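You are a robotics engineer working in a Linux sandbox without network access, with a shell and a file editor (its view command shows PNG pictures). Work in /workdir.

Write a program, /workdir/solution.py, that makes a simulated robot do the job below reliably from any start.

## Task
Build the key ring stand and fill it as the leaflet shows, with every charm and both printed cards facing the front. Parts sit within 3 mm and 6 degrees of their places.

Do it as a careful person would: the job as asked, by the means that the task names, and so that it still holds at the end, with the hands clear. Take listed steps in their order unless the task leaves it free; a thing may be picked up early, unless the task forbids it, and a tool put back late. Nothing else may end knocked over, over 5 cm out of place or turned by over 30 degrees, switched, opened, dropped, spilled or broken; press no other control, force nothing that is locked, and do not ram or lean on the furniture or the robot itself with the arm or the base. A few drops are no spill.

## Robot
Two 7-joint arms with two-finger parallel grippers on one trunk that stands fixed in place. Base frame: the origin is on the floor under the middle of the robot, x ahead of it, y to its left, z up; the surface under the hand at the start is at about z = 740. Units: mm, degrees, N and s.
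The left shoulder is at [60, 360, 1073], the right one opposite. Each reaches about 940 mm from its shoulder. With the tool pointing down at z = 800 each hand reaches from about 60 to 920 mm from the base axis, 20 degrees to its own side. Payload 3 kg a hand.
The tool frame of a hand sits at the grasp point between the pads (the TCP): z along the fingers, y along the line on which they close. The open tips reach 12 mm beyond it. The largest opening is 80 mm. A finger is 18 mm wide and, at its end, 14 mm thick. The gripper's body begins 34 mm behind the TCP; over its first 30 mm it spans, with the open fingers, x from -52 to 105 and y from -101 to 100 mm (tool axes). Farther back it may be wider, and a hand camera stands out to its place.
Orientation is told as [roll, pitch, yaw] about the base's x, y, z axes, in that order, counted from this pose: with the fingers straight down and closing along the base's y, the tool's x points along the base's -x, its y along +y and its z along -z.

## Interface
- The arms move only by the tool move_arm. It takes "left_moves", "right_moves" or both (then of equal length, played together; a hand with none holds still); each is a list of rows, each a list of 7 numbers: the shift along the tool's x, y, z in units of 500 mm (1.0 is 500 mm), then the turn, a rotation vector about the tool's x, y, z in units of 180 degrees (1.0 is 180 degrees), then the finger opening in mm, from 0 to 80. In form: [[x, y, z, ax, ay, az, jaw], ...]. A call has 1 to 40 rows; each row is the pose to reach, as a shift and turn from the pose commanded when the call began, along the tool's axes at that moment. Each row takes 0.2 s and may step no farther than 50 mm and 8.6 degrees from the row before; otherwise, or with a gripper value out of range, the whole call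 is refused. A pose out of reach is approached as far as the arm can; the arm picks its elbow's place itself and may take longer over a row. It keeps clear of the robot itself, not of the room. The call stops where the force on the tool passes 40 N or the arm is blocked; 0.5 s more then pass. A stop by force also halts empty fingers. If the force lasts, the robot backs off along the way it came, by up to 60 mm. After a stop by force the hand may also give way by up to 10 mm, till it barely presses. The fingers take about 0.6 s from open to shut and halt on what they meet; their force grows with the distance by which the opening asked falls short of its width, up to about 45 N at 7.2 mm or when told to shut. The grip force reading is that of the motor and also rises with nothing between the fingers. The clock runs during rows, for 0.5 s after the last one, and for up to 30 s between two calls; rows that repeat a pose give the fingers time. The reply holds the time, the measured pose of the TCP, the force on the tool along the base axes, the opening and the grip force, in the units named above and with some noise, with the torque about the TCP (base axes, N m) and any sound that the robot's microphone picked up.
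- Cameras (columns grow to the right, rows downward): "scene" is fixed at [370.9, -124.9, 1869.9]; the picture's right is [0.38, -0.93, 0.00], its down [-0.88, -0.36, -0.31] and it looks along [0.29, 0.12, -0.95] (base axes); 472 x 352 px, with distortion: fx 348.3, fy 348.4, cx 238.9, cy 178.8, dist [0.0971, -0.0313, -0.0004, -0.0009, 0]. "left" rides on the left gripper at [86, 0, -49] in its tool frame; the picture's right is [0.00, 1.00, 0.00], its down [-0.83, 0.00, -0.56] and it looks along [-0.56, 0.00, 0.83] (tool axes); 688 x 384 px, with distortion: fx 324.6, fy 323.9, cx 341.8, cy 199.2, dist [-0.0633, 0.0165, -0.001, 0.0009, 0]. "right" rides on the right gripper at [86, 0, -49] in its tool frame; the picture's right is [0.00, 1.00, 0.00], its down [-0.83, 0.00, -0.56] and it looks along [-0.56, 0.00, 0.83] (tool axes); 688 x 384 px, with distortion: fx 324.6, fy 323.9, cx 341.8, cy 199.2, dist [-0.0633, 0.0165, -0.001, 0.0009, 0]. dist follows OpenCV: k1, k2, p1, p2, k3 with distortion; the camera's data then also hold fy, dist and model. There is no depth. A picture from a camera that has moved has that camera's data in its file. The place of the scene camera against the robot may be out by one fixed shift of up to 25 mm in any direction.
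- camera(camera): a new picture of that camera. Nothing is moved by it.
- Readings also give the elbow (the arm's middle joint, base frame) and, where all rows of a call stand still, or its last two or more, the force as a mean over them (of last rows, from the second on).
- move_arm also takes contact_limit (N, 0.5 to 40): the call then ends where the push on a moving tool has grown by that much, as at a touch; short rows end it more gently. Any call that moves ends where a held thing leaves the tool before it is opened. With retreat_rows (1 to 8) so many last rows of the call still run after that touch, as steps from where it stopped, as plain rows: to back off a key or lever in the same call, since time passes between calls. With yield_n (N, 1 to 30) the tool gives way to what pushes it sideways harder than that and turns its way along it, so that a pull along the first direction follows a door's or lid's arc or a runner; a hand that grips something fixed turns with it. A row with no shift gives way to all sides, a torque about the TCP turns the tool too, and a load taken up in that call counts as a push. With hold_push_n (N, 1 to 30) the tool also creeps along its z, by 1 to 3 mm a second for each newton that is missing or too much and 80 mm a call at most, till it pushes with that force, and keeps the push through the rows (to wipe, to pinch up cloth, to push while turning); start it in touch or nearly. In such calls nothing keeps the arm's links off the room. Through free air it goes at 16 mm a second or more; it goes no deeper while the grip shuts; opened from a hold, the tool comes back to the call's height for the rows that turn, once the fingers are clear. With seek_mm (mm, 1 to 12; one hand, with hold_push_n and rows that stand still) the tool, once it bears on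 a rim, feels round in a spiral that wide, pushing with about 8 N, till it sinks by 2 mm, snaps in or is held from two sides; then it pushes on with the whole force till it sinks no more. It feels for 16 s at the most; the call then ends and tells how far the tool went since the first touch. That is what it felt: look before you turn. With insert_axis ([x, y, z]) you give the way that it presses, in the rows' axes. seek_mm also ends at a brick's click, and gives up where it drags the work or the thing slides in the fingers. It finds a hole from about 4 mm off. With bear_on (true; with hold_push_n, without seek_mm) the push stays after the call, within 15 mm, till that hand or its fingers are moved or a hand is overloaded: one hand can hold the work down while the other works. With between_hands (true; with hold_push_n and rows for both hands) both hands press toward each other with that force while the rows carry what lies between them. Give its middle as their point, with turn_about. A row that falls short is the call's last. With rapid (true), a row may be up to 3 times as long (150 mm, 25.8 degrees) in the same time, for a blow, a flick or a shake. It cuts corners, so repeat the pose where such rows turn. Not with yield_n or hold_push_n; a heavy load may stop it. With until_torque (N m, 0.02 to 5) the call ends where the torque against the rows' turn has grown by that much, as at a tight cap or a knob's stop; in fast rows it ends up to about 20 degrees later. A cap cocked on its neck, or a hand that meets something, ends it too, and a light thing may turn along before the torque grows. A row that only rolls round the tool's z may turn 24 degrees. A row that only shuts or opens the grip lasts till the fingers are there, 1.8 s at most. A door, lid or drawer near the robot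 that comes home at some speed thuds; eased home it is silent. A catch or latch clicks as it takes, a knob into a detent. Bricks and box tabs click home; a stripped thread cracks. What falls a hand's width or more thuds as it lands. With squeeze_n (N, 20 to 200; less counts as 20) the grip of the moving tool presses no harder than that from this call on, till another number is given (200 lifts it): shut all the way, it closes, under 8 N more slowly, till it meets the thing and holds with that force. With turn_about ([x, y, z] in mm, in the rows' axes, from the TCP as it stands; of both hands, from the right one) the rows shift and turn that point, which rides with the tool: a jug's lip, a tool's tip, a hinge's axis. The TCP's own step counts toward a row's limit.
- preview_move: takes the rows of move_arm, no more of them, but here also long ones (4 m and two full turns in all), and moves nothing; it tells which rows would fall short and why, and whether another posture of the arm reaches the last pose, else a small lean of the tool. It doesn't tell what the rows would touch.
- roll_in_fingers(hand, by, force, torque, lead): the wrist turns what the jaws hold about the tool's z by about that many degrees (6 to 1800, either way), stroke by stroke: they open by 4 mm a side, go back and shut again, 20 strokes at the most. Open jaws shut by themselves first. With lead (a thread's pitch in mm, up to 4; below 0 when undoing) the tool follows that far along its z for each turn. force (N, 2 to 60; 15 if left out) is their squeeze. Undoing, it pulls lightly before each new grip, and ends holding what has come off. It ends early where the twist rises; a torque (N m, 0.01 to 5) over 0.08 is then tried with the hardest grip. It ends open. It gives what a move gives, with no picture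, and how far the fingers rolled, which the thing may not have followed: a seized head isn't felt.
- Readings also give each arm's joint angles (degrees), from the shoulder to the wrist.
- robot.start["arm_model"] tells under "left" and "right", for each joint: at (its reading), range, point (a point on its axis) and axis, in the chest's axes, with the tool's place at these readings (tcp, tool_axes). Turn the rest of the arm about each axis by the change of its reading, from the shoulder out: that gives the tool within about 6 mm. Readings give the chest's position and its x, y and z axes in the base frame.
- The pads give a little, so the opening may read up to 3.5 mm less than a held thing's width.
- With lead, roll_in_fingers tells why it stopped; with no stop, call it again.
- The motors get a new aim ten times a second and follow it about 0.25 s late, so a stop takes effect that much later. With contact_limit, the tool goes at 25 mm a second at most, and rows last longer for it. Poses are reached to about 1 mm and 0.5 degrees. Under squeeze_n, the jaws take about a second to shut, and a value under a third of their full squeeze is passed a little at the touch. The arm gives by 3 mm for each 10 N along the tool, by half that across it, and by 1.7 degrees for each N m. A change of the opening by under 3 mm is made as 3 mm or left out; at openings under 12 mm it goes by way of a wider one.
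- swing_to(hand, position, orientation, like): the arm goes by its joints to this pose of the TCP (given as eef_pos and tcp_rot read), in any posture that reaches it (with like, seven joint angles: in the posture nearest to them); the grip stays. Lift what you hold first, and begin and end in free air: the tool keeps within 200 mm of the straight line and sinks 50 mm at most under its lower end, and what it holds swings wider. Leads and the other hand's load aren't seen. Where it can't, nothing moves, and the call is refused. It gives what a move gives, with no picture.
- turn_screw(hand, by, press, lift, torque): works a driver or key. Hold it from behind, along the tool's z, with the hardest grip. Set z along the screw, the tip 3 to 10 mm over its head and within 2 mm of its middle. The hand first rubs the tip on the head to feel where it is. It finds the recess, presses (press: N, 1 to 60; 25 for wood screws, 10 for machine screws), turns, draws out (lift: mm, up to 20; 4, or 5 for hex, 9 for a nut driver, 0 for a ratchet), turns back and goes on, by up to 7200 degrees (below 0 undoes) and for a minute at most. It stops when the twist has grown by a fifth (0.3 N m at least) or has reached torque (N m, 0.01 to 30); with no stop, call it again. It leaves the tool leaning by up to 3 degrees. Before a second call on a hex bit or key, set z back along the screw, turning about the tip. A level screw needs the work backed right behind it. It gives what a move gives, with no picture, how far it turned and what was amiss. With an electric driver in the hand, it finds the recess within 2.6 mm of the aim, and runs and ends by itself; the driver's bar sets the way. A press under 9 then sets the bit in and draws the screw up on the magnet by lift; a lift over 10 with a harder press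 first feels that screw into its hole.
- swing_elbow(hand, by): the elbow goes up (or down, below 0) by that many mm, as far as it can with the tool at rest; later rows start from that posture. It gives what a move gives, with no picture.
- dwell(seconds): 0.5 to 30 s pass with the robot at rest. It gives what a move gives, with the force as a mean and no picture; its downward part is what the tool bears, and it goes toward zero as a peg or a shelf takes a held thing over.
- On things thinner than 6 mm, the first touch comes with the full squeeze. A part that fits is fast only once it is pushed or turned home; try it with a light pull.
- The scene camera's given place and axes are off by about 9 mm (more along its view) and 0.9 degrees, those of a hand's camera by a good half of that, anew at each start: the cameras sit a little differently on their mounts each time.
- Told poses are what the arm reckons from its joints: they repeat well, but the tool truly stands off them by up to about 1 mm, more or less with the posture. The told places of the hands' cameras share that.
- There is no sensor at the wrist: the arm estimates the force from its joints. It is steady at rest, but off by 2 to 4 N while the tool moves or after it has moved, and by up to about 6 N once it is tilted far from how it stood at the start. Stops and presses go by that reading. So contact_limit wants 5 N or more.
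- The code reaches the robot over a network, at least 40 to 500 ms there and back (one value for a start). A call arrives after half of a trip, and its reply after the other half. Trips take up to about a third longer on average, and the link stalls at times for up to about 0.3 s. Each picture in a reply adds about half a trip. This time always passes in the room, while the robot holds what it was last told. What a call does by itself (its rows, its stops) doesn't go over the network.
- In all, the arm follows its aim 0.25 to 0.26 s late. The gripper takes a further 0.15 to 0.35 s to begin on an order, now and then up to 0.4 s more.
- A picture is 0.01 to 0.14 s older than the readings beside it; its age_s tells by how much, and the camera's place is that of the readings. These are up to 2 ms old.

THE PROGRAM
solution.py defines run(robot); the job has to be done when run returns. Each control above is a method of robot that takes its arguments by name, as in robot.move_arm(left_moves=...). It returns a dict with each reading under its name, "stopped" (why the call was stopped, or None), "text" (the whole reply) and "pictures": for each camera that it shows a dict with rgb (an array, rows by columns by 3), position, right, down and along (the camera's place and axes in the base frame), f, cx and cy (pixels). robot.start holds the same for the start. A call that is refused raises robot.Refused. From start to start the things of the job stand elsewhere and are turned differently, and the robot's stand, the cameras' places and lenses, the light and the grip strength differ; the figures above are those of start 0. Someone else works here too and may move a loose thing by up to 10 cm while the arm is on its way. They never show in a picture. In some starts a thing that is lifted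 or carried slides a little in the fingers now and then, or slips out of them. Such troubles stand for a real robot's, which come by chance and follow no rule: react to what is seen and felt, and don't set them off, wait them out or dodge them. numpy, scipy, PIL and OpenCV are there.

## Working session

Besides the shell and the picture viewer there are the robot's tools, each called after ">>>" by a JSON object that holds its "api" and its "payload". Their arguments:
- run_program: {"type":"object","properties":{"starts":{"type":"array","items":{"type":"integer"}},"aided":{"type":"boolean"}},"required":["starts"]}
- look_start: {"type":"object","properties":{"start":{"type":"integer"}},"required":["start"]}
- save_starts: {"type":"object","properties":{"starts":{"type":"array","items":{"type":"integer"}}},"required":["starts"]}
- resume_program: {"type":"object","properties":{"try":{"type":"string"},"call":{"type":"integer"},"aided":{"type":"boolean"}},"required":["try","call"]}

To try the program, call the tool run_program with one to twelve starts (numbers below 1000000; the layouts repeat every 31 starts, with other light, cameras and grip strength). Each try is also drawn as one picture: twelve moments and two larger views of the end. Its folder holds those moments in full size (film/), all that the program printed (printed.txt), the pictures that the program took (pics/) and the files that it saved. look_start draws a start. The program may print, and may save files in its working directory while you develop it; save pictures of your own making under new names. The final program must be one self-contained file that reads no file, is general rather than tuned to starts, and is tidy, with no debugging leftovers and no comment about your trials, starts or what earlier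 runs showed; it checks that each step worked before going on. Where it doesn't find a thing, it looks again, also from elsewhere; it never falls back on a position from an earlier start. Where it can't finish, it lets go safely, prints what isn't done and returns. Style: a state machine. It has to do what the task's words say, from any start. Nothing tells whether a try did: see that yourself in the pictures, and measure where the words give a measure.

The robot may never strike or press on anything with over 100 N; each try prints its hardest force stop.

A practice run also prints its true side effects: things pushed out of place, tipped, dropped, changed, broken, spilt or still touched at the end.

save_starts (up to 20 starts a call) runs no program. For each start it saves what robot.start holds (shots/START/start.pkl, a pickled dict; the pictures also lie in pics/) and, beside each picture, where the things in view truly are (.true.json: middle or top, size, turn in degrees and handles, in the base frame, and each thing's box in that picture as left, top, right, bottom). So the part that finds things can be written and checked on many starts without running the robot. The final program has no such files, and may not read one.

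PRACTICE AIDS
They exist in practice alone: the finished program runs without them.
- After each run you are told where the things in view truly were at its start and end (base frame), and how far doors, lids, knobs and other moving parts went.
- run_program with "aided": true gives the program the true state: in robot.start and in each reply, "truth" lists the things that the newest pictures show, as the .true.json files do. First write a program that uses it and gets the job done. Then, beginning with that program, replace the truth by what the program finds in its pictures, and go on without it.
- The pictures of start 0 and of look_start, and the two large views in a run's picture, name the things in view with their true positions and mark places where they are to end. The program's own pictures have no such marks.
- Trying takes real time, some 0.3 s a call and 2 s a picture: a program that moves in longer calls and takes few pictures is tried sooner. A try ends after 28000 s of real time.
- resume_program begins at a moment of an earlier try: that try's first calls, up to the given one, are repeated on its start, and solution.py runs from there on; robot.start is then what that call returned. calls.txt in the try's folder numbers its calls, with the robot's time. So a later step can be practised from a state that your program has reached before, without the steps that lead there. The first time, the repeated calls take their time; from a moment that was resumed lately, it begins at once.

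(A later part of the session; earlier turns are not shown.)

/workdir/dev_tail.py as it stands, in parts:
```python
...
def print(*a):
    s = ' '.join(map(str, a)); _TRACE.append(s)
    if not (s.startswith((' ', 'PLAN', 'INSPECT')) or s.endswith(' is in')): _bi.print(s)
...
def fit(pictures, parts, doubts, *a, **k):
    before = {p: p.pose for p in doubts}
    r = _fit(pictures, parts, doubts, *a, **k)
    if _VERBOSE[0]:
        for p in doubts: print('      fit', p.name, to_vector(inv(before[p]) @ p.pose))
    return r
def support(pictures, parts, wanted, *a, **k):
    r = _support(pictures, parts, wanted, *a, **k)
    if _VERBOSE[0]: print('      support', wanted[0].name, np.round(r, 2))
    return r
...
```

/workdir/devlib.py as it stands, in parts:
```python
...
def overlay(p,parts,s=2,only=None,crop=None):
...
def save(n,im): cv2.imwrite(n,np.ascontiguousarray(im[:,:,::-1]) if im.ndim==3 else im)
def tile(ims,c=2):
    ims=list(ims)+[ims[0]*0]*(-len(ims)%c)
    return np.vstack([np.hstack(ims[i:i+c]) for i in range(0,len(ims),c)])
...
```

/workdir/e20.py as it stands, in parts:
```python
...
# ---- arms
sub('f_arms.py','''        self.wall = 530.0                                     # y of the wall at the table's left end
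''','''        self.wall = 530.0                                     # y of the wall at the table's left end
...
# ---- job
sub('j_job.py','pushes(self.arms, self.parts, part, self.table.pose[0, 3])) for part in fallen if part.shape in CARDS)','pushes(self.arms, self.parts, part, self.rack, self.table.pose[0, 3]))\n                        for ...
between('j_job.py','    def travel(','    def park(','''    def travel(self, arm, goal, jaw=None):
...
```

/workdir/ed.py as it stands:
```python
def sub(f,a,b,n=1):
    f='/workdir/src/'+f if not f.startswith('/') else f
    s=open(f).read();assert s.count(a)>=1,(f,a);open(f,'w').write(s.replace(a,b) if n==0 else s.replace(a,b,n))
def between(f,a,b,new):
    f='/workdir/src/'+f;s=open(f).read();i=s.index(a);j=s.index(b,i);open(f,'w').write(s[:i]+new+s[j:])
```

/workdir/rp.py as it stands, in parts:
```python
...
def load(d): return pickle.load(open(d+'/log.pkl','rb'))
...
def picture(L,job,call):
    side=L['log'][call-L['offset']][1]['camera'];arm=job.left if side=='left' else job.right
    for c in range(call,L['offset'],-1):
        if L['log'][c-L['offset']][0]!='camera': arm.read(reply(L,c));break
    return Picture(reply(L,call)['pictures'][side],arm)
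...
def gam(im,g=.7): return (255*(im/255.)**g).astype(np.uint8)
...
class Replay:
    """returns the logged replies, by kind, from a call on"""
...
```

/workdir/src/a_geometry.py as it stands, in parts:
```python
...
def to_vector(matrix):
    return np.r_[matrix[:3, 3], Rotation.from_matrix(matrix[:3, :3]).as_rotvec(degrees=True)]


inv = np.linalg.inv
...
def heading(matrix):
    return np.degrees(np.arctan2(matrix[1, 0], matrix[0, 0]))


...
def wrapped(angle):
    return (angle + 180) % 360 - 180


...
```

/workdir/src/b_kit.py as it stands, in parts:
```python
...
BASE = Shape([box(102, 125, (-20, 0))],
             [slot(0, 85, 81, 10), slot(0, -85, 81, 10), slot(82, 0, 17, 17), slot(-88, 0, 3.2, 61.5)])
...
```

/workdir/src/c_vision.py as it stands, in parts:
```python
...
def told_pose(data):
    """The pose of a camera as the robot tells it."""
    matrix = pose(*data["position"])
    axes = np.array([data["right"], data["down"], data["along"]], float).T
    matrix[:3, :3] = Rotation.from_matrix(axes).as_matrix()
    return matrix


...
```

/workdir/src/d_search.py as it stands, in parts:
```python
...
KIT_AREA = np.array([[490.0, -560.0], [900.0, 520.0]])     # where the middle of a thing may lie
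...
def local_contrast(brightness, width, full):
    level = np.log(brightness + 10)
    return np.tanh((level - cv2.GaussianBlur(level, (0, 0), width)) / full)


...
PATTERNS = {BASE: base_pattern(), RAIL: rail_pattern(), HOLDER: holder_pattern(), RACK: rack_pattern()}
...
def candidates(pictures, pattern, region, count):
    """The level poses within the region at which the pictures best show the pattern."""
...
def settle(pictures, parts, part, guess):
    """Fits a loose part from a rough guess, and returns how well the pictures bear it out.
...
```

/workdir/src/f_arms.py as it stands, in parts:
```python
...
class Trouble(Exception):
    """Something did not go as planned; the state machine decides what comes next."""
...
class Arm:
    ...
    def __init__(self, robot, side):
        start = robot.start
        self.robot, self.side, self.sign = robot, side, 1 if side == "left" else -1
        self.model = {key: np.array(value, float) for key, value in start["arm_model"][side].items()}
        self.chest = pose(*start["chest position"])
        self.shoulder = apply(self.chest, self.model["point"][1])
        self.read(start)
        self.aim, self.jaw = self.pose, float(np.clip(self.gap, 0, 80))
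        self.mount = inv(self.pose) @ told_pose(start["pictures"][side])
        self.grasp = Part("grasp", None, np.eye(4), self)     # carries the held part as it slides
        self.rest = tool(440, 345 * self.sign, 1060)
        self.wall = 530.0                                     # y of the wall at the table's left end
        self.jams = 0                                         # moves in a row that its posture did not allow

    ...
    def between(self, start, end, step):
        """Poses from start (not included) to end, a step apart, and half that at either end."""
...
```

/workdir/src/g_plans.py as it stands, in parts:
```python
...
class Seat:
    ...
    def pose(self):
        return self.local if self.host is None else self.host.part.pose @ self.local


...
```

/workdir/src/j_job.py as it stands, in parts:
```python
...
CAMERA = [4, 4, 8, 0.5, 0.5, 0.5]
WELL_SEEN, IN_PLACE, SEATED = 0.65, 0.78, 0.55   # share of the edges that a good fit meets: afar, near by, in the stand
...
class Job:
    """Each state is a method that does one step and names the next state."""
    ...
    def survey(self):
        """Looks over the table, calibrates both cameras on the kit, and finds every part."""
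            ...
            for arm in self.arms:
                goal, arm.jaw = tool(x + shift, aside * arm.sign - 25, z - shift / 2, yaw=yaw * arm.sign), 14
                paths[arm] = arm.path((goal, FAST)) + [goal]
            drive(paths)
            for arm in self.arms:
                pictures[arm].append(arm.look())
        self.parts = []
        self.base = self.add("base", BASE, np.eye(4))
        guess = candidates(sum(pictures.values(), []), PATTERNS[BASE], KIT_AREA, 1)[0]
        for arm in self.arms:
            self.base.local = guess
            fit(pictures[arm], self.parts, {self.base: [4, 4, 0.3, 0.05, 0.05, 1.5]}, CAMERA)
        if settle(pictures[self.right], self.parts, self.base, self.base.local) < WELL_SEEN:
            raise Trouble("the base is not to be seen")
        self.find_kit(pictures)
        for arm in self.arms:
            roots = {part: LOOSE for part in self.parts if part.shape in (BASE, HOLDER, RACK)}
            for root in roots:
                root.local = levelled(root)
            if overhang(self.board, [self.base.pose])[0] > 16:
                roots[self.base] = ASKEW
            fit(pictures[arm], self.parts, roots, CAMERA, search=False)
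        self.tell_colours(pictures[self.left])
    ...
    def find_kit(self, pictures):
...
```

View /workdir/runs/041_start118/film.png

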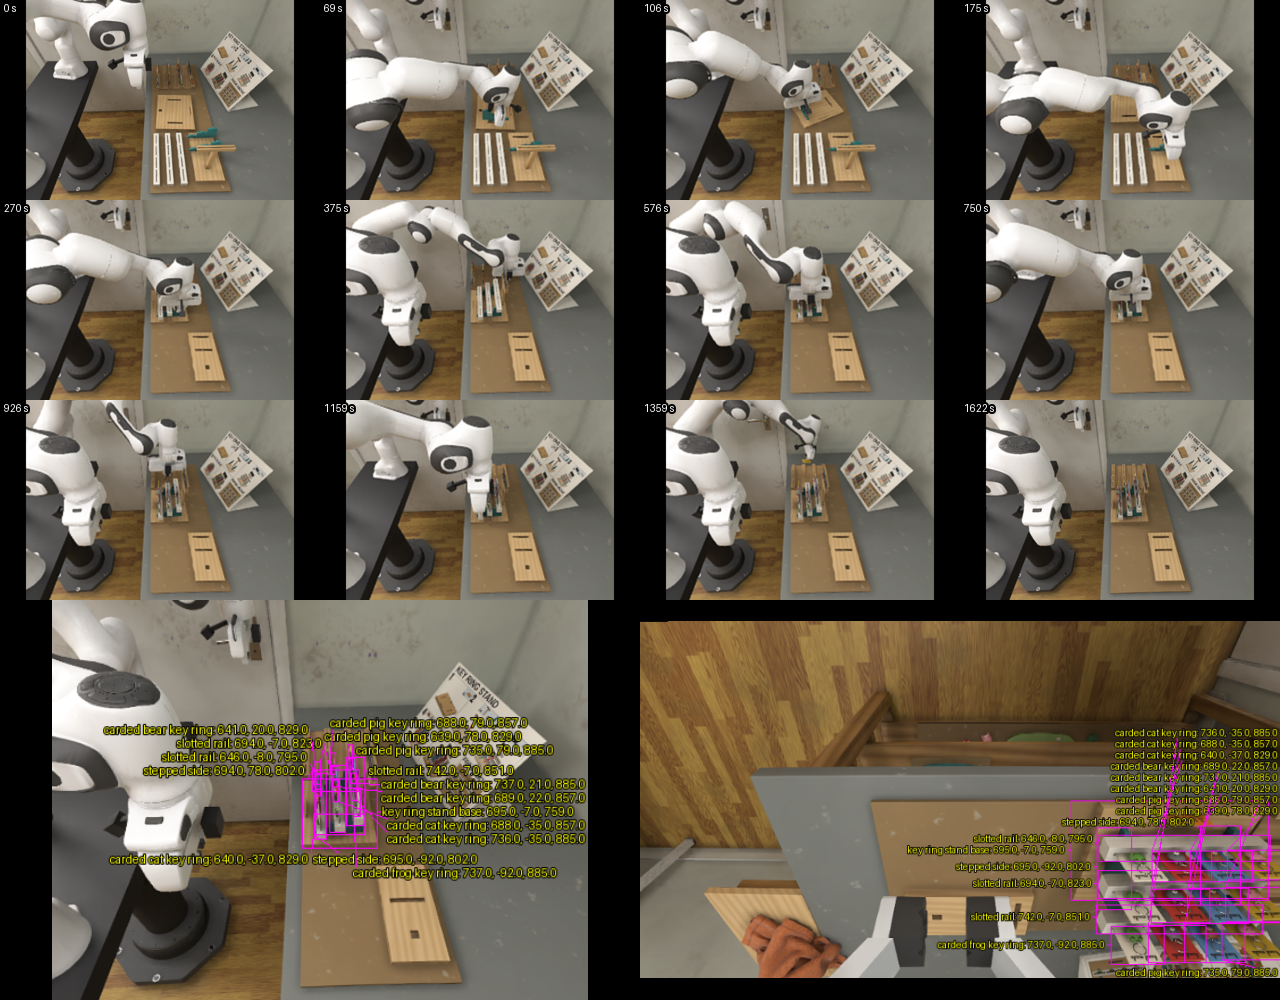

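```bash
cd /workdir; grep "^PLAN\|FOUND\|DROPPED\|^[a-z_]*: \|letter" runs/041_start118/trace.txt | tail -32 | cut -c1-160; for s in 118 122; do grep -n -B22 "does not go in" runs/041_start$s/trace.txt | cut -c1-170; done
```

```text
PLAN @364 left red -> white key ring in row 2 [  0. -11.  52.] [ 0.  0. -1.] 2
PLAN @384 right red -> red key ring in row 3 [  0. -27.  39.] [-0.    0.94 -0.34] 2
PLAN @404 left white -> white key ring in row 2 [  0. -11.  52.] [ 0.  0. -1.] 2
PLAN @424 right white -> white key ring in row 3 [  0. -11.  52.] [ 0.  0. -1.] 2
PLAN @444 left white -> white key ring in row 2 [  0. -11.  52.] [ 0.  0. -1.] 2
PLAN @464 left blue -> yellow key ring in row 2 [ 0. 11. 52.] [ 0.  0. -1.] 2
set_in: the yellow key ring in row 2 does not go in
      lettering [[46, 74], [0, 82], [0, 240], [0, 240]]
PLAN @490 left blue -> yellow key ring in row 2 [-0. 11. 55.] [-0.   -0.01 -1.  ] 2
PLAN @502 left blue -> blue key ring in row 2 [ 0. 27. 39.] [-0.   -0.94 -0.34] 2
PLAN @520 left blue -> yellow key ring in row 2 [ 0. 11. 52.] [ 0.  0. -1.] 2
PLAN @538 left blue -> blue key ring in row 3 [ 0. 27. 39.] [-0.   -0.94 -0.34] 2
      lettering [[137, 205], [0, 218], [0, 240], [0, 240]]
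PLAN @557 left blue -> blue key ring in row 3 [ 0. 29. 38.] [ 0.   -0.94 -0.34] 2
PLAN @569 left yellow -> yellow key ring in row 3 [ 0. 11. 52.] [ 0.  0. -1.] 2
PLAN @587 left yellow -> yellow key ring in row 2 [ 0. 11. 52.] [ 0.  0. -1.] 2
set_in: stopped in row 7 (left hand): the held thing left the tool; the commanded pose is now the measured one
      lettering [[0, 819], [0, 0], [51, 150], [0, 0]]
FOUND yellow fallen [708. 465. 749.] x [-0.19 -0.   -0.98] z [ 0.97  0.16 -0.19]
PLAN @708 left yellow -> free [705. 464. 765.] [-0.19 -0.   -0.98] [-15.   0.  15.] [1. 0. 0.] 22
pick_up: the fingers did not close on the yellow
      lettering [[2, 841], [0, 0], [0, 960], [0, 0]]
FOUND yellow fallen [708. 465. 750.] x [ 0.2  -0.02  0.98] z [-0.97 -0.15  0.2 ]
PLAN @729 left yellow -> push [758. 465. 752.] [ 0.  0. -1.] [0. 0. 0.] [0. 0. 1.] 16
      lettering [[0, 0], [0, 960], [0, 0], [0, 871]]
FOUND yellow fallen [581. 462. 748.] x [ 0.19 -0.03  0.98] z [-0.98 -0.01  0.19]
PLAN @749 left yellow -> scoop [549. 461. 761.] [ 0.58 -0.   -0.82] [-0.  0. 59.] [ 0.   -0.03 -1.  ] 2
      lettering [[0, 67], [0, 68], [148, 240], [0, 240]]
PLAN @766 right yellow -> yellow key ring in row 2 [ 0. 11. 52.] [ 0.  0. -1.] 2
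PLAN @778 right yellow -> yellow key ring in row 2 [-0. 11. 53.] [-0.  0. -1.] 2
      lettering [[40, 62], [4, 71], [0, 240], [0, 240]]
PLAN @792 right yellow -> yellow key ring in row 2 [ 0.  8. 56.] [ 0.    0.02 -1.  ] 2
1022-    #469 816s move l n1 [681.4 375.8 822.6] e [ 0.7 -0.4 -0.1  0.3 -0.1 -0.1] F [ 0.9 -2.  -0.1] gap 1.3 33.2 
1023-    #470 818s move l n5 [681.1 376.2 851.1] e [ 0.4  0.   0.4  0.3 -0.1 -0. ] F [ 0.8 -0.3 -0.8] gap 1.3 32.7 
1024-  [set_in]
1025-    #471 821s move l n11 [694.3  86.4 915.7] e [ 1.1 -1.3 -0.2  0.1 -0.2 -0.2] F [ 0.6 -1.4 -1.7] gap 1.0 32.7 
1026-    #472 822s dwel l n0 [694.2  86.9 915.5] e [ 1.  -0.8 -0.4 -0.  -0.2 -0.2] F [ 0.2 -1.8 -1.8] gap 1.0 33.0 
1027-    #473 cam left
1028-      fit base [ 1.34  0.94  0.37  0.18 -0.11 -0.22]
1029-      support base 0.88
1030-      fit rail [-0.4  -0.08  0.07 -0.01  0.03  0.1 ]
1031-      support rail 0.98
1032-      fit rail [-0.41 -0.    0.65 -0.24  0.07  0.09]
1033-      support rail 0.98
1034-      fit grasp [-0.22  0.04 -0.42 -0.05  0.02 -0.06]
1035-      support blue 0.84
1036-      fit grasp [ 1.65  0.11  0.57 -0.02  1.31 -0.04]
1037-      support blue 0.9
1038-    #474 824s move l n3 [693.7  88.8 901.5] e [-0.3  0.3 -0.7  0.3  0.3  0.1] F [ 0.8 -0.9 -0.5] gap 1.0 33.0 
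1039-    #475 826s move l n5 [694.5  89.  898. ] e [0.3 0.7 3.8 0.6 0.1 0.1] F [0.  0.5 4.9] gap 1.0 33.1 
1040-    #476 829s move l n10 [693.9  88.5 894. ] e [-0.3  0.2 -0.2  0.1  0.2  0.1] F [ 0.5 -1.6  0.6] gap 1.0 33.1 
1041-    #477 830s move l n5 [694.6  88.3 891.8] e [ 0.4  0.   6.6 -0.3  0.   0.1] F [ 0.2  0.8 12.2] gap 1.0 32.6 
1042-    #478 832s move l n3 [695.5  89.  890.6] e [ 1.3  0.7  8.9 -0.3  0.   0.1] F [-0.2  1.4 16. ] gap 1.3 32.8 
1043-    #479 834s move l n6 [694.   88.9 915.9] e [-0.2  0.6  0.2  0.2  0.2  0.1] F [-0.8 -1.3 -0.6] gap 1.0 33.1 
1044:set_in: the yellow key ring in row 2 does not go in
678-    #315 548s swin l n0 [ 662.5  -82.1 1110.3] e [  42.7 -142.4    0.    42.7   35.6   84.4] F [-0.2  0.2 -1. ] gap 1.2 24.2 
679-PLAN @315 left red -> white key ring in row 2 [ -0. -12.  57.] [-0.    0.07 -1.  ] 2
680-  [set_in]
681-    #316 551s move l n6 [ 692.8 -104.2  920.4] e [ 0.9 -0.8 -0.  -0.2 -0.2 -0. ] F [0.4 0.9 1.2] gap 0.9 24.0 
682-    #317 552s dwel l n0 [ 692.7 -103.9  920.2] e [ 0.8 -0.5 -0.2 -0.2 -0.2 -0. ] F [0.2 1.1 0.9] gap 0.9 23.7 
683-    #318 cam left
684-      fit base [ 0.46 -0.06  0.12  0.04  0.22 -0.08]
685-      support base 0.94
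686-      fit rail [-0.03  0.17  0.06 -0.09  0.07 -0.1 ]
687-      support rail 0.91
688-      fit rail [-0.02  0.19  0.65  0.26 -1.7  -0.16]
689-      support rail 0.89
690-      fit grasp [ 0.   -0.18  0.06  0.04 -0.02 -0.03]
691-      support red 0.71
692-      fit grasp [-1.43 -0.01  2.18 -0.02 -2.96 -0.03]
693-      support red 0.86
694-    #319 554s move l n3 [ 691.8 -103.3  907.5] e [-0.6 -0.3  0.4 -0.3  0.1 -0.3] F [0.2 1.2 2.9] gap 0.9 23.9 
695-    #320 556s move l n5 [ 692.4 -105.   903.7] e [-0.3 -2.2  4.6 -0.8 -0.1 -0.3] F [-0.5  0.1  8. ] gap 0.9 24.6 
696-    #321 559s move l n10 [ 693.  -104.1  903.8] e [ 0.3 -1.3  4.7 -0.6 -0.1 -0.3] F [-0.9  0.4  7.2] gap 0.9 23.9 
697-    #322 561s move l n10 [ 692.7 -103.8  903.8] e [ 0.  -1.   4.7 -0.4  0.  -0.3] F [-0.8  0.5  6.4] gap 0.9 23.9 
698-    #323 564s move l n10 [ 692.6 -103.5  903.5] e [-0.1 -0.7  4.4 -0.4  0.  -0.3] F [0.2 0.  7.2] gap 0.9 23.6 
699-    #324 566s move l n4 [ 691.8 -103.   920.7] e [-0.9 -0.2  0.1 -0.1  0.3 -0.3] F [ 0.5  1.6 -2.1] gap 0.9 24.2 
700:set_in: the white key ring in row 2 does not go in
```

```bash
cd /workdir && cat src/d_search.py; sed -n 1,180p src/c_vision.py
```

```text
# ------------------------------------------------------------------- finding things on the table

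KIT_AREA = np.array([[490.0, -560.0], [900.0, 520.0]])     # where the middle of a thing may lie


def ramp(values, start, end):
    return np.clip((values - start) / (end - start), 0, 1)


def local_contrast(brightness, width, full):
    level = np.log(brightness + 10)
    return np.tanh((level - cv2.GaussianBlur(level, (0, 0), width)) / full)


def light_wood(red, green, blue):
    return local_contrast(red + green, 6, 0.15)


def white(red, green, blue):
    return np.maximum(local_contrast(blue, 30, 0.6), 0) * ramp(blue / red, 0.62, 0.75)


def teal(red, green, blue):
    return ramp(red / green, 0.78, 0.62) * ramp(blue / green, 0.6, 0.75) * ramp(blue / green, 1.3, 1.15)


def card_colour(red, green, blue):
    return np.max([ramp(green / red, 0.55, 0.42), ramp(blue / red, 1.3, 1.55),
                   ramp(blue / green, 0.42, 0.3) * ramp(green / red, 0.7, 0.76)], axis=0)


def grid_probes(weight, xs, ys, zs):
    return np.array([(*point, weight) for point in itertools.product(xs, ys, zs)])


@dataclass
class Pattern:
    """What a thing looks like: a colour measure, and weighted points at which to read it."""
    measure: callable
    probes: np.ndarray
    height: float
    yaws: np.ndarray
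    room: tuple = (15, 15)      # no second find this near to the first, along its x and y


def base_pattern():
    """The top is lighter than its holes and than what lies around it."""
    on_top = np.flatnonzero(BASE.normals[:, :, 2].max(1) > 0)[::4]
    points, outward = BASE.points[on_top], BASE.normals[on_top].sum(1) * [1, 1, 0]
    beside = np.where(BASE.widths[on_top, :1] == ENDLESS, 1.5, 3.0)
    probes = [np.c_[points - 3 * outward, np.ones(len(points))], np.c_[points + beside * outward, -np.ones(len(points))]]
    return Pattern(light_wood, np.vstack(probes), DECK_Z, np.arange(-90, 90, 2.0))


def rail_pattern():
    ys = np.arange(-115, 116, 10.0)
    probes = [grid_probes(1, (-9, 9), ys, [-8]), grid_probes(-0.7, (-25, 25), ys, [-8]),
              grid_probes(-1, (-9, 9), (-136, -128, 128, 136), [-8])]
    return Pattern(white, np.vstack(probes), BOARD_Z + 24, np.arange(-90, 90, 2.0), room=(22, 200))


def holder_pattern():
    xs, ys = np.arange(-64, 65, 8.0), (90, 20)
    probes = [grid_probes(1, xs, ys, [8]), grid_probes(1, xs[xs > -20], ys, [34]), grid_probes(2, xs[xs > 28], ys, [62]),
              grid_probes(-0.5, xs, (110, 55, 0), [8]), grid_probes(-2, xs[xs < -28], ys, [62])]
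    return Pattern(teal, np.vstack(probes), DECK_Z, np.arange(-180, 180, 4.0))


def rack_pattern():
    xs, ys, heights = np.array(RACK_ROWS[:3]) - 2, np.add.outer(RACK_COLUMNS, (-17, 17)).ravel(), (12, 32, 48)
    probes = [grid_probes(1, xs, ys, heights), grid_probes(-1, xs - 20, ys, [32]), grid_probes(-1, xs + 20, ys, [32]),
              grid_probes(-2, xs, (-135, -64, 0, 64, 135), [48])]
    return Pattern(card_colour, np.vstack(probes), BOARD_Z + 19, np.arange(-45, 46, 3.0))


PATTERNS = {BASE: base_pattern(), RAIL: rail_pattern(), HOLDER: holder_pattern(), RACK: rack_pattern()}


def plan_view(pictures, images, xs, ys, z):
    """The mean of the images, each drawn onto the level plane at height z."""
    points = np.stack([*np.meshgrid(xs, ys, indexing="ij"), np.full((len(xs), len(ys)), z)], -1)
    total, count = 0.0, 0.5
    for picture, image in zip(pictures, images):
        pixels, inside = picture.project(points)
        inside &= pixels[..., 1] < picture.fingers_row
        total, count = total + sample(image, pixels) * inside, count + inside
    return (total / count).astype(np.float32)


def candidates(pictures, pattern, region, count):
    """The level poses within the region at which the pictures best show the pattern."""
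    cell = 2.5
    rim = int(np.linalg.norm(pattern.probes[:, :2], axis=1).max() / cell) + 2
    xs, ys = (np.arange(low - rim * cell, high + rim * cell, cell) for low, high in region.T)
    images = [pattern.measure(*np.moveaxis(cv2.GaussianBlur(p.rgb, (0, 0), 0.8) + 3, 2, 0)) for p in pictures]
    layers = {z: plan_view(pictures, images, xs, ys, pattern.height + z) for z in set(pattern.probes[:, 2])}
    size = len(xs) - 2 * rim, len(ys) - 2 * rim
    best, best_yaw = np.full(size, -np.inf), np.zeros(size)
    for yaw in pattern.yaws:
        score = np.zeros(size, np.float32)
        cells = np.rint(apply(pose(yaw=yaw), pattern.probes[:, :3])[:, :2] / cell).astype(int) + rim
        for (i, j), (z, weight) in zip(cells, pattern.probes[:, 2:]):
            score += float(weight) * layers[z][i:i + size[0], j:j + size[1]]
        best_yaw[score > best] = yaw
        best = np.maximum(best, score)
    places = np.stack([*np.meshgrid(xs[rim:-rim], ys[rim:-rim], indexing="ij"), np.zeros(size)], -1)
    found = []
    for _ in range(count):
        peak = np.unravel_index(best.argmax(), size)
        found.append(pose(*places[peak][:2], pattern.height, yaw=best_yaw[peak]))
        best[(np.abs(apply(inv(found[-1]), places)[..., :2]) < pattern.room).all(-1)] = -np.inf
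    return found


def settle(pictures, parts, part, guess):
    """Fits a loose part from a rough guess, and returns how well the pictures bear it out.

    The search cannot tell a base from one turned round, or a flat rail from one rolled on an edge.
    """
    family = [other for other in parts if other.rides_on(part)]
    doubt = [4, 4, 3, 0.8, 8, 1.5] if part.shape is RAIL else [6, 6, 0.7, 0.15, 0.15, 1.5]
    results = []
    for roll in (0, -20, 20) if part.shape is RAIL else (0,):
        part.local = guess @ pose(z=-12 - abs(roll) / 7, pitch=roll) @ pose(z=12)
        fit(pictures, parts, {part: doubt})
        for turn in (0, 180) if part.shape is BASE else (0,):
            part.local = part.local @ pose(yaw=turn)
            results.append((support(pictures, parts, family, fewest=100), part.local))
    quality, part.local = max(results, key=lambda result: result[0])
    return quality


def face_colour(pictures, parts, part):
    """The colour of the bare card of a key ring, as shares of red, green and blue."""
    spots = grid_probes(0, (-1.2, 1.2), (-18, -14, 14, 18), np.arange(8, 43, 5.0))[:, :3]
    seen = []
    for picture in pictures:
        eye = picture.camera[:3, 3]
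        sight = unit(apply(inv(part.pose), eye) - spots)
        points = apply(part.pose, spots)
        pixels, inside = picture.project(points)
        clear = inside & (sight[:, 0] * np.sign(spots[:, 0]) > 0.15) & ~picture.occluders(parts).hide(points, eye)
        seen.extend(sample(picture.rgb, pixels[None])[0, clear])
    return np.median(seen / (np.sum(seen, axis=1, keepdims=True) + 1), axis=0) if len(seen) >= 8 else None


# -------------------------------------------------------------------------------------- vision

def told_pose(data):
    """The pose of a camera as the robot tells it."""
    matrix = pose(*data["position"])
    axes = np.array([data["right"], data["down"], data["along"]], float).T
    matrix[:3, :3] = Rotation.from_matrix(axes).as_matrix()
    return matrix


class Picture:
    """A picture of a hand camera, placed by the arm's own readings and the camera's fitted mount."""

    def __init__(self, data, arm, watched=()):
        self.arm, self.hand = arm, arm.pose
        self.hands = [each.fingers() for each in (arm, *watched)]
        self.rgb = data["rgb"].astype(np.float32)
        self.focal = np.array([data["f"], data.get("fy", data["f"])])
        self.centre = np.array([data["cx"], data["cy"]])
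        self.distortion = data.get("dist", np.zeros(5))
        smooth = cv2.GaussianBlur(self.rgb, (0, 0), 0.6)
        self.slopes = [cv2.Sobel(smooth, cv2.CV_32F, *order, scale=1 / 8) for order in ((1, 0), (0, 1))]

    @property
    def camera(self):
        return self.hand @ self.arm.mount

    def project(self, points):
        """Pixel places of points, and whether they lie in the picture."""
        local = apply(inv(self.camera), points)
        depth = np.maximum(local[..., 2], 1.0)
        x, y = np.clip(local[..., 0] / depth, -3, 3), np.clip(local[..., 1] / depth, -3, 3)
        k1, k2, p1, p2, k3 = self.distortion
        r = x * x + y * y
        radial = 1 + r * (k1 + r * (k2 + r * k3))
        bent = np.stack([x * radial + 2 * p1 * x * y + p2 * (r + 2 * x * x),
                         y * radial + 2 * p2 * x * y + p1 * (r + 2 * y * y)], -1)
        pixels = bent * self.focal + self.centre
        size = np.array(self.rgb.shape[1::-1])
        return pixels, (local[..., 2] > 10) & ((pixels > 3) & (pixels < size - 4)).all(-1) & (r < 2)

    def rays(self, pixels):
        """The directions in which these pixels look."""
        lens = np.array([[self.focal[0], 0, self.centre[0]], [0, self.focal[1], self.centre[1]], [0, 0, 1]])
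        flat = cv2.undistortPoints(pixels.reshape(-1, 1, 2).astype(float), lens, np.array(self.distortion, float))
        return unit(np.insert(flat.reshape(pixels.shape), 2, 1, axis=-1)) @ self.camera[:3, :3].T

    @property
    def fingers_row(self):
        """The row of the picture at which the fingers begin."""
        return int(self.project(apply(self.hand, np.array([9.0, 0, 13])))[0][1])

    def occluders(self, parts):
        return Solids(self.hands + [(part.pose, part.shape.bulk) for part in parts if part.shape not in GROUND])


def sample(image, pixels, method=cv2.INTER_LINEAR):
    pixels = pixels.astype(np.float32)
    return cv2.remap(image, pixels[..., 0], pixels[..., 1], method, borderMode=cv2.BORDER_REPLICATE)


class Edges:
    """The edge points of one part that a picture should show, and how they move in it."""

    def __init__(self, picture, part, occluders):
        self.picture, self.part = picture, part
        shape, frame, eye = part.shape, part.pose, picture.camera[:3, 3]
        sight = apply(inv(frame), eye) - shape.points
        scale = picture.focal[0] / np.linalg.norm(sight, axis=1)
        facing = np.einsum("nfk,nk->nf", shape.normals, unit(sight))
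        wide_faces = (facing * shape.widths * scale[:, None] > 2.5).all(1)
        outline = (facing > 0).sum(1) == 1
        sideways = np.abs((unit(sight) * shape.along).sum(1)) < 0.96
        points = apply(frame, shape.points)
        keep = np.flatnonzero((outline | wide_faces) & sideways & picture.project(points)[1])
        keep = keep[~occluders.hide(apply(frame, shape.lookouts[keep]), eye)]
        self.points, self.strand = points[keep], shape.strand[keep]
        self.trust = 2 / (1 + np.bincount(self.strand, minlength=1)[self.strand] / 8)   # one edge's points err alike
        self.pixels = picture.project(self.points)[0]
        motion = np.stack([picture.project(self.points + 0.01 * axis)[0] - self.pixels for axis in np.eye(3)], -1)
        self.tangent = unit(np.einsum("nik,nk->ni", motion, shape.along[keep] @ frame[:3, :3].T))
        self.normal = self.tangent[:, ::-1] * [1, -1]
        self.gradient = np.einsum("ni,nik->nk", self.normal, motion) / 0.01

    def jacobian(self, frame):
        """Pixels across the edge for each mm and degree of motion in the given frame."""
        turning = np.radians(np.cross(self.points - frame[:3, 3], self.gradient))
        return np.c_[self.gradient @ frame[:3, :3], turning @ frame[:3, :3]]

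    def strength(self, offsets):
        """How strong a like-directed edge is at these offsets across each point, from 0 to 1."""
        if not len(self.points):
            return np.zeros((0, len(offsets)))
        pixels = self.pixels[:, None] + offsets[:, None] * self.normal[:, None]
        du, dv = (sample(slope, pixels, cv2.INTER_CUBIC) for slope in self.picture.slopes)
        across, along = (np.linalg.norm(du * way[:, None, :1] + dv * way[:, None, 1:], axis=2)
                         for way in (self.normal, self.tangent))
        contrast = np.maximum(np.sqrt(np.maximum(across ** 2 - 2 * along ** 2, 0)) - 1.0, 0)
        return contrast / (contrast + 8.0)

    def hits(self, play=0.0):
        """For each point, whether the picture has an edge on it, give or take play mm."""
        offsets, window = np.arange(-7, 7.1, 0.5), np.hypot(1, play * np.linalg.norm(self.gradient, axis=1))
        measured, weight = nearest_peaks(self.strength(offsets), offsets, 0 * window, window[:, None])
        return (np.abs(measured) < window) & (weight > 0.15)


def nearest_peaks(strength, offsets, expected, window):
    """For each point the offset and strength of the best edge near the expected offset."""
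    before, here, after = strength[:, :-2], strength[:, 1:-1], strength[:, 2:]
    merit = np.where((here > before) & (here >= after), here, 0)
    merit = merit * np.exp(-0.5 * ((offsets[1:-1] - expected[:, None]) / window) ** 2)
    rows, best = np.arange(len(strength)), merit.argmax(1)
    a, b, c = before[rows, best], here[rows, best], after[rows, best]
    between = np.clip(0.5 * (a - c) / np.minimum(a - 2 * b + c, -1e-9), -0.5, 0.5)
    found = merit[rows, best] > 0.02
    return offsets[1 + best] + between * (offsets[1] - offsets[0]), np.where(found, b, 0)


def best_step(jacobian, strength, offsets):
    """Searches the whole range of doubt (one unit per unknown) for the step that meets most edges."""
    random = np.random.default_rng(0)
    rows = random.permutation(len(jacobian))[:700]
    jacobian, strength = jacobian[rows], strength[rows]
    mean, spread = np.zeros(jacobian.shape[1]), np.eye(jacobian.shape[1])
    for blur in (4, 3, 3, 2, 2, 1, 1):
        steps = random.multivariate_normal(mean, spread, 1200)
        columns = np.rint((steps @ jacobian.T - offsets[0]) / (offsets[1] - offsets[0])).astype(int)
        met = gaussian_filter1d(strength, blur, axis=1)[np.arange(len(rows)), columns.clip(0, len(offsets) - 1)]
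        elite = steps[np.argsort(0.2 * (steps ** 2).sum(1) - met.sum(1))[:30]]
        mean, spread = elite.mean(0), 2 * np.cov(elite.T) + 1e-4 * np.eye(len(mean))
    return elite[0]


def fit(pictures, parts, doubts, camera_doubt=None, search=True):
    """Moves parts, each with all that rides on it, until their edges lie on those of the pictures.

    doubts maps each free part to the likely error of its pose along and about its own axes. With
    camera_doubt the mount of the pictures' camera is fitted along with them.
    """
    arm, free = pictures[0].arm, list(doubts)
    priors = [part.local for part in free] + [arm.mount]
    scale = np.concatenate([*doubts.values(), np.zeros(6) if camera_doubt is None else camera_doubt])
    total = np.zeros(len(scale))
    for searching in ([True] if search else []) + [False, False]:
        found, blocks = [], []
        for picture in pictures:
            occluders = picture.occluders(parts)
            for part in parts:
                if any(part.rides_on(mover) for mover in free):
                    edges = Edges(picture, part, occluders)
                    found.append(edges)
                    blocks.append(np.hstack([edges.jacobian(mover.pose) * part.rides_on(mover) for mover in free]
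                                            + [-edges.jacobian(picture.camera)]))
        jacobian = np.vstack(blocks) * scale
        if len(jacobian) < 6:
            return
        reach = np.clip(3 * np.percentile(np.linalg.norm(jacobian, axis=1), 90), 6, 45) if searching else 6
        offsets = np.arange(-reach, reach, 0.5)
        strength = np.vstack([edges.strength(offsets) for edges in found])
        trust = np.concatenate([edges.trust for edges in found])
        step = best_step(jacobian, strength * trust[:, None], offsets) if searching else np.zeros(len(scale))
        for window in (2.0, 1.5, 1.0, 1.0):
            measured, weight = nearest_peaks(strength, offsets, jacobian @ step, window)
            weight = trust * weight / (1 + (2 * (measured - jacobian @ step) / window) ** 2)
            normal = jacobian.T @ (jacobian * weight[:, None]) + np.eye(len(scale))
            step = np.linalg.solve(normal, jacobian.T @ (weight * measured) - total)
        total += step
        *locals_, arm.mount = (prior @ from_vector(change)
                               for prior, change in zip(priors, (total * scale).reshape(-1, 6)))
        for part, local in zip(free, locals_):
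            part.local = local


def support(pictures, parts, wanted, play=0.0, fewest=10):
    """The share of the wanted parts' visible edges that the pictures show."""
    hits = np.concatenate([Edges(picture, part, picture.occluders(parts)).hits(play) for picture in pictures for part in wanted])
    return float(hits.mean()) if len(hits) >= fewest else 0.0
```

```bash
cd /workdir && cat > t57.py <<'E'
from rp import *
import devlib
L=load(sys.argv[1]);job=Job(Replay(L,0))
_fit=fit
def fit2(pictures,parts,doubts,*a,**k):
    r=_fit(pictures,parts,doubts,*a,**k)
    if len(parts)==1: print(pictures[0].arm.side if hasattr(pictures[0],'arm') else '',parts[0].pose[:3,3],round(heading(parts[0].pose),1),round(support(pictures,parts,parts),2),round(support(pictures,parts,parts,play=1.0),2));globals()['P']=pictures
    return r
devlib.fit=fit2
c=candidates
def c2(*a):
    r=c(*a[:-1],3);print('cands',[(T[:2,3].round(),round(heading(T))) for T in r]);return r
devlib.candidates=c2
try: job.survey()
except Trouble as e: print(e)
save('v/p.png',gam(tile([overlay(p,job.parts,1) for p in P],2)))
E
python t57.py runs/041_start121 | head -30
```

```text
cands [(array([ 772., -302.]), 0), (array([ 718., -328.]), 0), (array([ 718., -360.]), 0)]
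left [ 776.93 -295.9   769.01] 0.2 0.47 0.51
right [ 773.21 -291.38  769.  ] -0.5 0.33 0.42
right [ 773.2  -291.34  768.98] -0.5 0.33 0.42
the base is not to be seen
```

```bash
cd /workdir && cat > t58.py <<'E'
from rp import *
L=load(sys.argv[1]);job=Job(Replay(L,0))
cs=[k for k in range(1,30) if L['log'][k][0]=='camera'][:10]
P=[picture(L,job,k) for k in cs]
save('v/p.png',gam(tile([cv2.resize(p.rgb.astype(np.uint8),None,fx=.7,fy=.7) for p in P],4)))
E
python t58.py runs/041_start121
```

```text
(no output)
```

View /workdir/v/p.png

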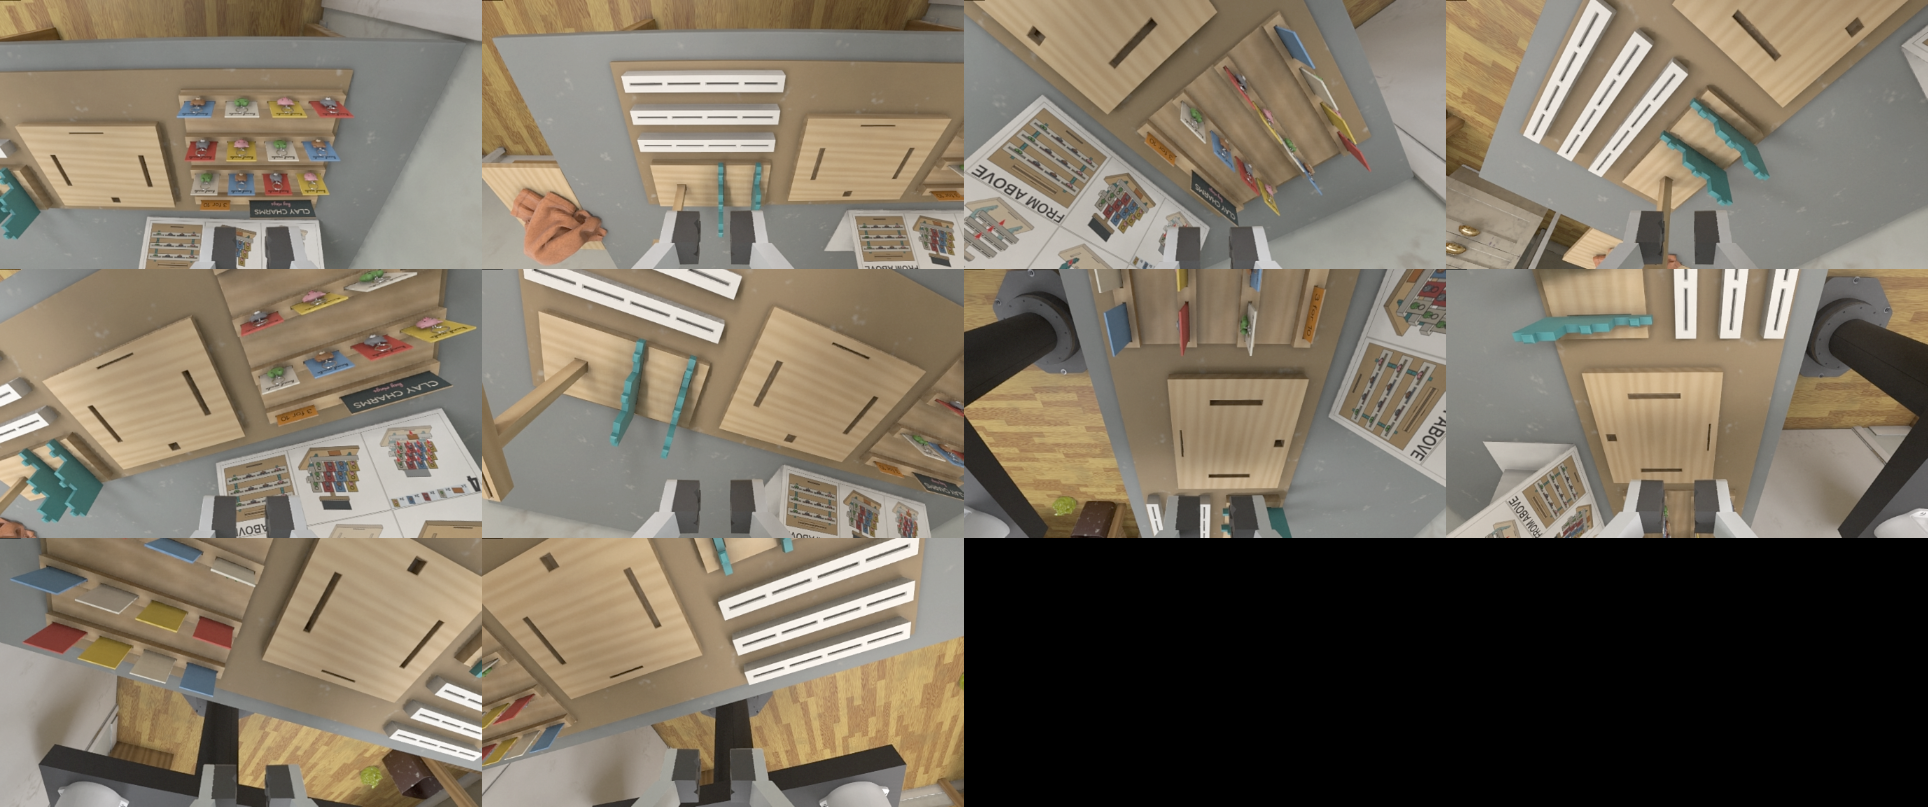

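```bash
cd /workdir && cat > t59.py <<'E'
from rp import *
def wood2(red,green,blue): return local_contrast(np.maximum(red+green-1.3*blue,0),6,0.15)
def wood3(red,green,blue): return local_contrast(np.maximum(red+green-1.0*blue,0),6,0.15)
for d in sys.argv[1:]:
    try: L=load(d)
    except Exception: continue
    if L.get('offset') or not L['snaps']: continue
    job=Job(Replay(L,0))
    cs=[k for k in range(1,30) if L['log'][k][0]=='camera'][:10]
    if len(cs)<10: continue
    P=[picture(L,job,k) for k in cs]
    true=L['snaps'][min(L['snaps'])]['parts'][0][2]
    out=[]
    for m in (light_wood,wood2,wood3):
        r=candidates(P,replace(PATTERNS[BASE],measure=m,room=(60,60)),KIT_AREA,4)
        e=[np.linalg.norm((T-true)[:2,3]) for T in r];k=int(np.argmin(e));out.append((k,round(e[k],1),round(float(wrapped(2*(heading(r[k])-heading(true)))/2),1)))
    print(d,*[f'{a} {b} {c} |' for a,b,c in out])
E
export OMP_NUM_THREADS=1; ls -d runs/02[2358]* runs/038* runs/041* | xargs -P 2 -n 22 python t59.py 2>&1 | tail -50
```

```text
runs/025_start21 0 2.5 0.2 | 0 2.5 0.2 | 0 2.5 0.2 |
runs/025_start28 0 2.6 0.0 | 0 2.6 0.0 | 0 2.6 0.0 |
runs/025_start5 0 3.4 -0.2 | 0 3.4 -0.2 | 0 3.4 -0.2 |
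runs/025_start9 0 4.0 0.0 | 0 4.0 0.0 | 0 4.0 0.0 |
runs/028_start100 0 0.6 0.1 | 0 0.6 0.1 | 0 0.6 0.1 |
runs/028_start105 0 3.5 -0.8 | 0 3.5 -0.8 | 0 3.5 -0.8 |
runs/028_start109 0 4.9 -0.1 | 0 4.9 -0.1 | 0 4.9 -0.1 |
runs/028_start110 0 3.1 -0.1 | 0 3.1 -0.1 | 0 3.1 -0.1 |
runs/028_start113 0 2.0 0.1 | 0 2.0 0.1 | 0 2.0 0.1 |
runs/028_start95 0 2.1 0.0 | 0 2.1 0.0 | 0 2.1 0.0 |
runs/038_start114 0 3.0 0.2 | 0 3.0 0.2 | 0 3.0 0.2 |
runs/038_start115 0 3.5 -0.1 | 0 3.5 -0.1 | 0 3.5 -0.1 |
runs/038_start116 0 2.4 -0.8 | 0 2.4 -0.8 | 0 2.4 -0.8 |
runs/038_start117 0 2.1 0.0 | 0 2.1 0.0 | 0 2.1 0.0 |
runs/041_start118 0 1.9 -0.9 | 0 1.9 -0.9 | 0 1.9 -0.9 |
runs/041_start120 0 0.7 0.0 | 0 2.2 0.0 | 0 2.2 0.0 |
runs/041_start121 1 10.0 0.3 | 1 10.0 0.3 | 1 10.0 0.3 |
runs/041_start122 0 4.8 -0.1 | 0 4.8 -0.1 | 0 4.8 -0.1 |
runs/041_start123 0 0.3 -0.0 | 0 0.3 -0.0 | 0 0.3 -0.0 |
runs/041_start140 0 2.6 0.2 | 0 2.6 0.2 | 0 2.6 0.2 |
runs/022_start31 0 0.4 -1.3 | 0 0.4 -1.3 | 0 0.4 -1.3 |
runs/022_start32 0 7.7 0.1 | 0 2.3 0.1 | 0 8.1 0.1 |
runs/022_start44 0 0.8 0.7 | 0 0.8 0.7 | 0 0.8 0.7 |
runs/022_start46 0 1.4 -0.2 | 0 1.4 -0.2 | 0 1.4 -0.2 |
runs/022_start50 0 3.4 -2.1 | 0 3.4 -2.1 | 0 3.4 -2.1 |
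runs/022_start57 0 2.4 -0.2 | 0 2.4 -0.2 | 0 2.4 -0.2 |
runs/023_start64 0 2.5 0.0 | 0 2.5 0.0 | 0 2.5 0.0 |
runs/023_start65 1 6.7 -0.8 | 1 108.2 -82.8 | 1 8.6 1.2 |
runs/023_start66 0 4.8 0.8 | 1 4.8 0.8 | 0 4.8 0.8 |
runs/023_start68 0 3.4 0.7 | 0 3.4 0.7 | 0 3.4 0.7 |
runs/023_start69 0 4.4 0.2 | 0 4.4 0.2 | 0 4.4 0.2 |
runs/023_start71 0 8.2 0.0 | 1 20.7 0.0 | 0 8.2 0.0 |
runs/023_start72 0 8.3 0.1 | 0 7.5 0.1 | 0 7.5 0.1 |
runs/023_start73 0 6.7 0.7 | 0 6.7 0.7 | 0 6.7 0.7 |
runs/023_start74 0 1.4 -0.6 | 0 1.4 -0.6 | 0 1.4 -0.6 |
runs/023_start76 0 5.1 1.2 | 0 1.8 1.2 | 0 5.1 1.2 |
runs/023_start79 0 2.2 0.2 | 0 2.2 0.2 | 0 2.2 0.2 |
runs/023_start80 0 1.8 0.7 | 0 1.8 0.7 | 0 1.8 0.7 |
runs/025_start0 0 2.7 0.9 | 0 2.7 0.9 | 0 2.7 0.9 |
runs/025_start1 0 7.0 -0.1 | 0 7.0 -0.1 | 0 7.0 -0.1 |
runs/025_start13 0 8.4 0.5 | 0 8.4 0.5 | 0 8.4 0.5 |
runs/025_start16 0 3.1 0.0 | 0 3.1 0.0 | 0 3.1 0.0 |
```

```bash
cd /workdir && python - <<'E'
from ed import *
sub('d_search.py','DECK_Z, np.arange(-90, 90, 2.0))','DECK_Z, np.arange(-90, 90, 2.0), room=(40, 40))')
sub('f_arms.py','''        self.mount = inv(self.pose) @ told_pose(start["pictures"][side])
''','''        self.mount = self.told_mount = inv(self.pose) @ told_pose(start["pictures"][side])
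''')
between('j_job.py','''        guess = candidates(sum(pictures.values(), []), PATTERNS[BASE], KIT_AREA, 1)[0]''','''        self.find_kit(pictures)''','''        for guess in candidates(sum(pictures.values(), []), PATTERNS[BASE], KIT_AREA, 5):
            for arm in self.arms:
                self.base.local, arm.mount = guess, arm.told_mount
                fit(pictures[arm], self.parts, {self.base: [4, 4, 0.3, 0.05, 0.05, 1.5]}, CAMERA)
            if settle(pictures[self.right], self.parts, self.base, self.base.local) >= WELL_SEEN:
                break
        else:
            raise Trouble("the base is not to be seen")
''')
E
cat > t60.py <<'E'
from rp import *
for d in sys.argv[1:]:
    L=load(d);job=Job(Replay(L,0));t=time.time()
    try: job.survey();print(d,job.base.pose[:3,3],heading(job.base.pose).round(1),[to_vector(inv(a.told_mount)@a.mount).round(1) for a in job.arms],[to_vector(inv(a.told_mount)@s['mount']).round(1) for a,s in zip(job.arms,L['snaps'][min(L['snaps'])]['arms'])],round(time.time()-t))
    except Trouble as e: print(d,e)
E
python t60.py runs/041_start121 runs/023_start65 runs/023_start71
```

```text
runs/041_start121 [735.13 -25.89 768.61] -0.3 [array([-5.1, -7.4, -8. ,  0.3, -0.1,  0.3]), array([ 5.6, -1.7, -8.3, -0.6, -0.5,  0.4])] [array([-5.4, -7.4, -8. ,  0.3, -0.1,  0.2]), array([ 5.8, -1.6, -8.2, -0.5, -0.5,  0.4])] 17
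runs/023_start65 [713.16 -72.43 768.58] 82.7 [array([ 1.3,  6.2, -3. , -0.8, -0.3, -0.2]), array([ 1.8, -3.7,  5.8,  0.2, -0.5,  0.3])] [array([ 1.3,  6.8, -2.9, -0.7, -0.3, -0.3]), array([ 2. , -3.3,  5.8,  0.2, -0.5,  0.2])] 15
runs/023_start71 [735.31 -31.23 768.43] -0.0 [array([  2.9,  -3.5, -11.8,  -0.1,  -0.3,  -0.2]), array([-6.7,  1.6, -5.7, -1. , -0.1,  0.2])] [array([  2.9,  -3.5, -11.8,  -0.1,  -0.3,  -0.2]), array([-6.7,  1.6, -5.7, -1. , -0.1,  0.2])] 13
```

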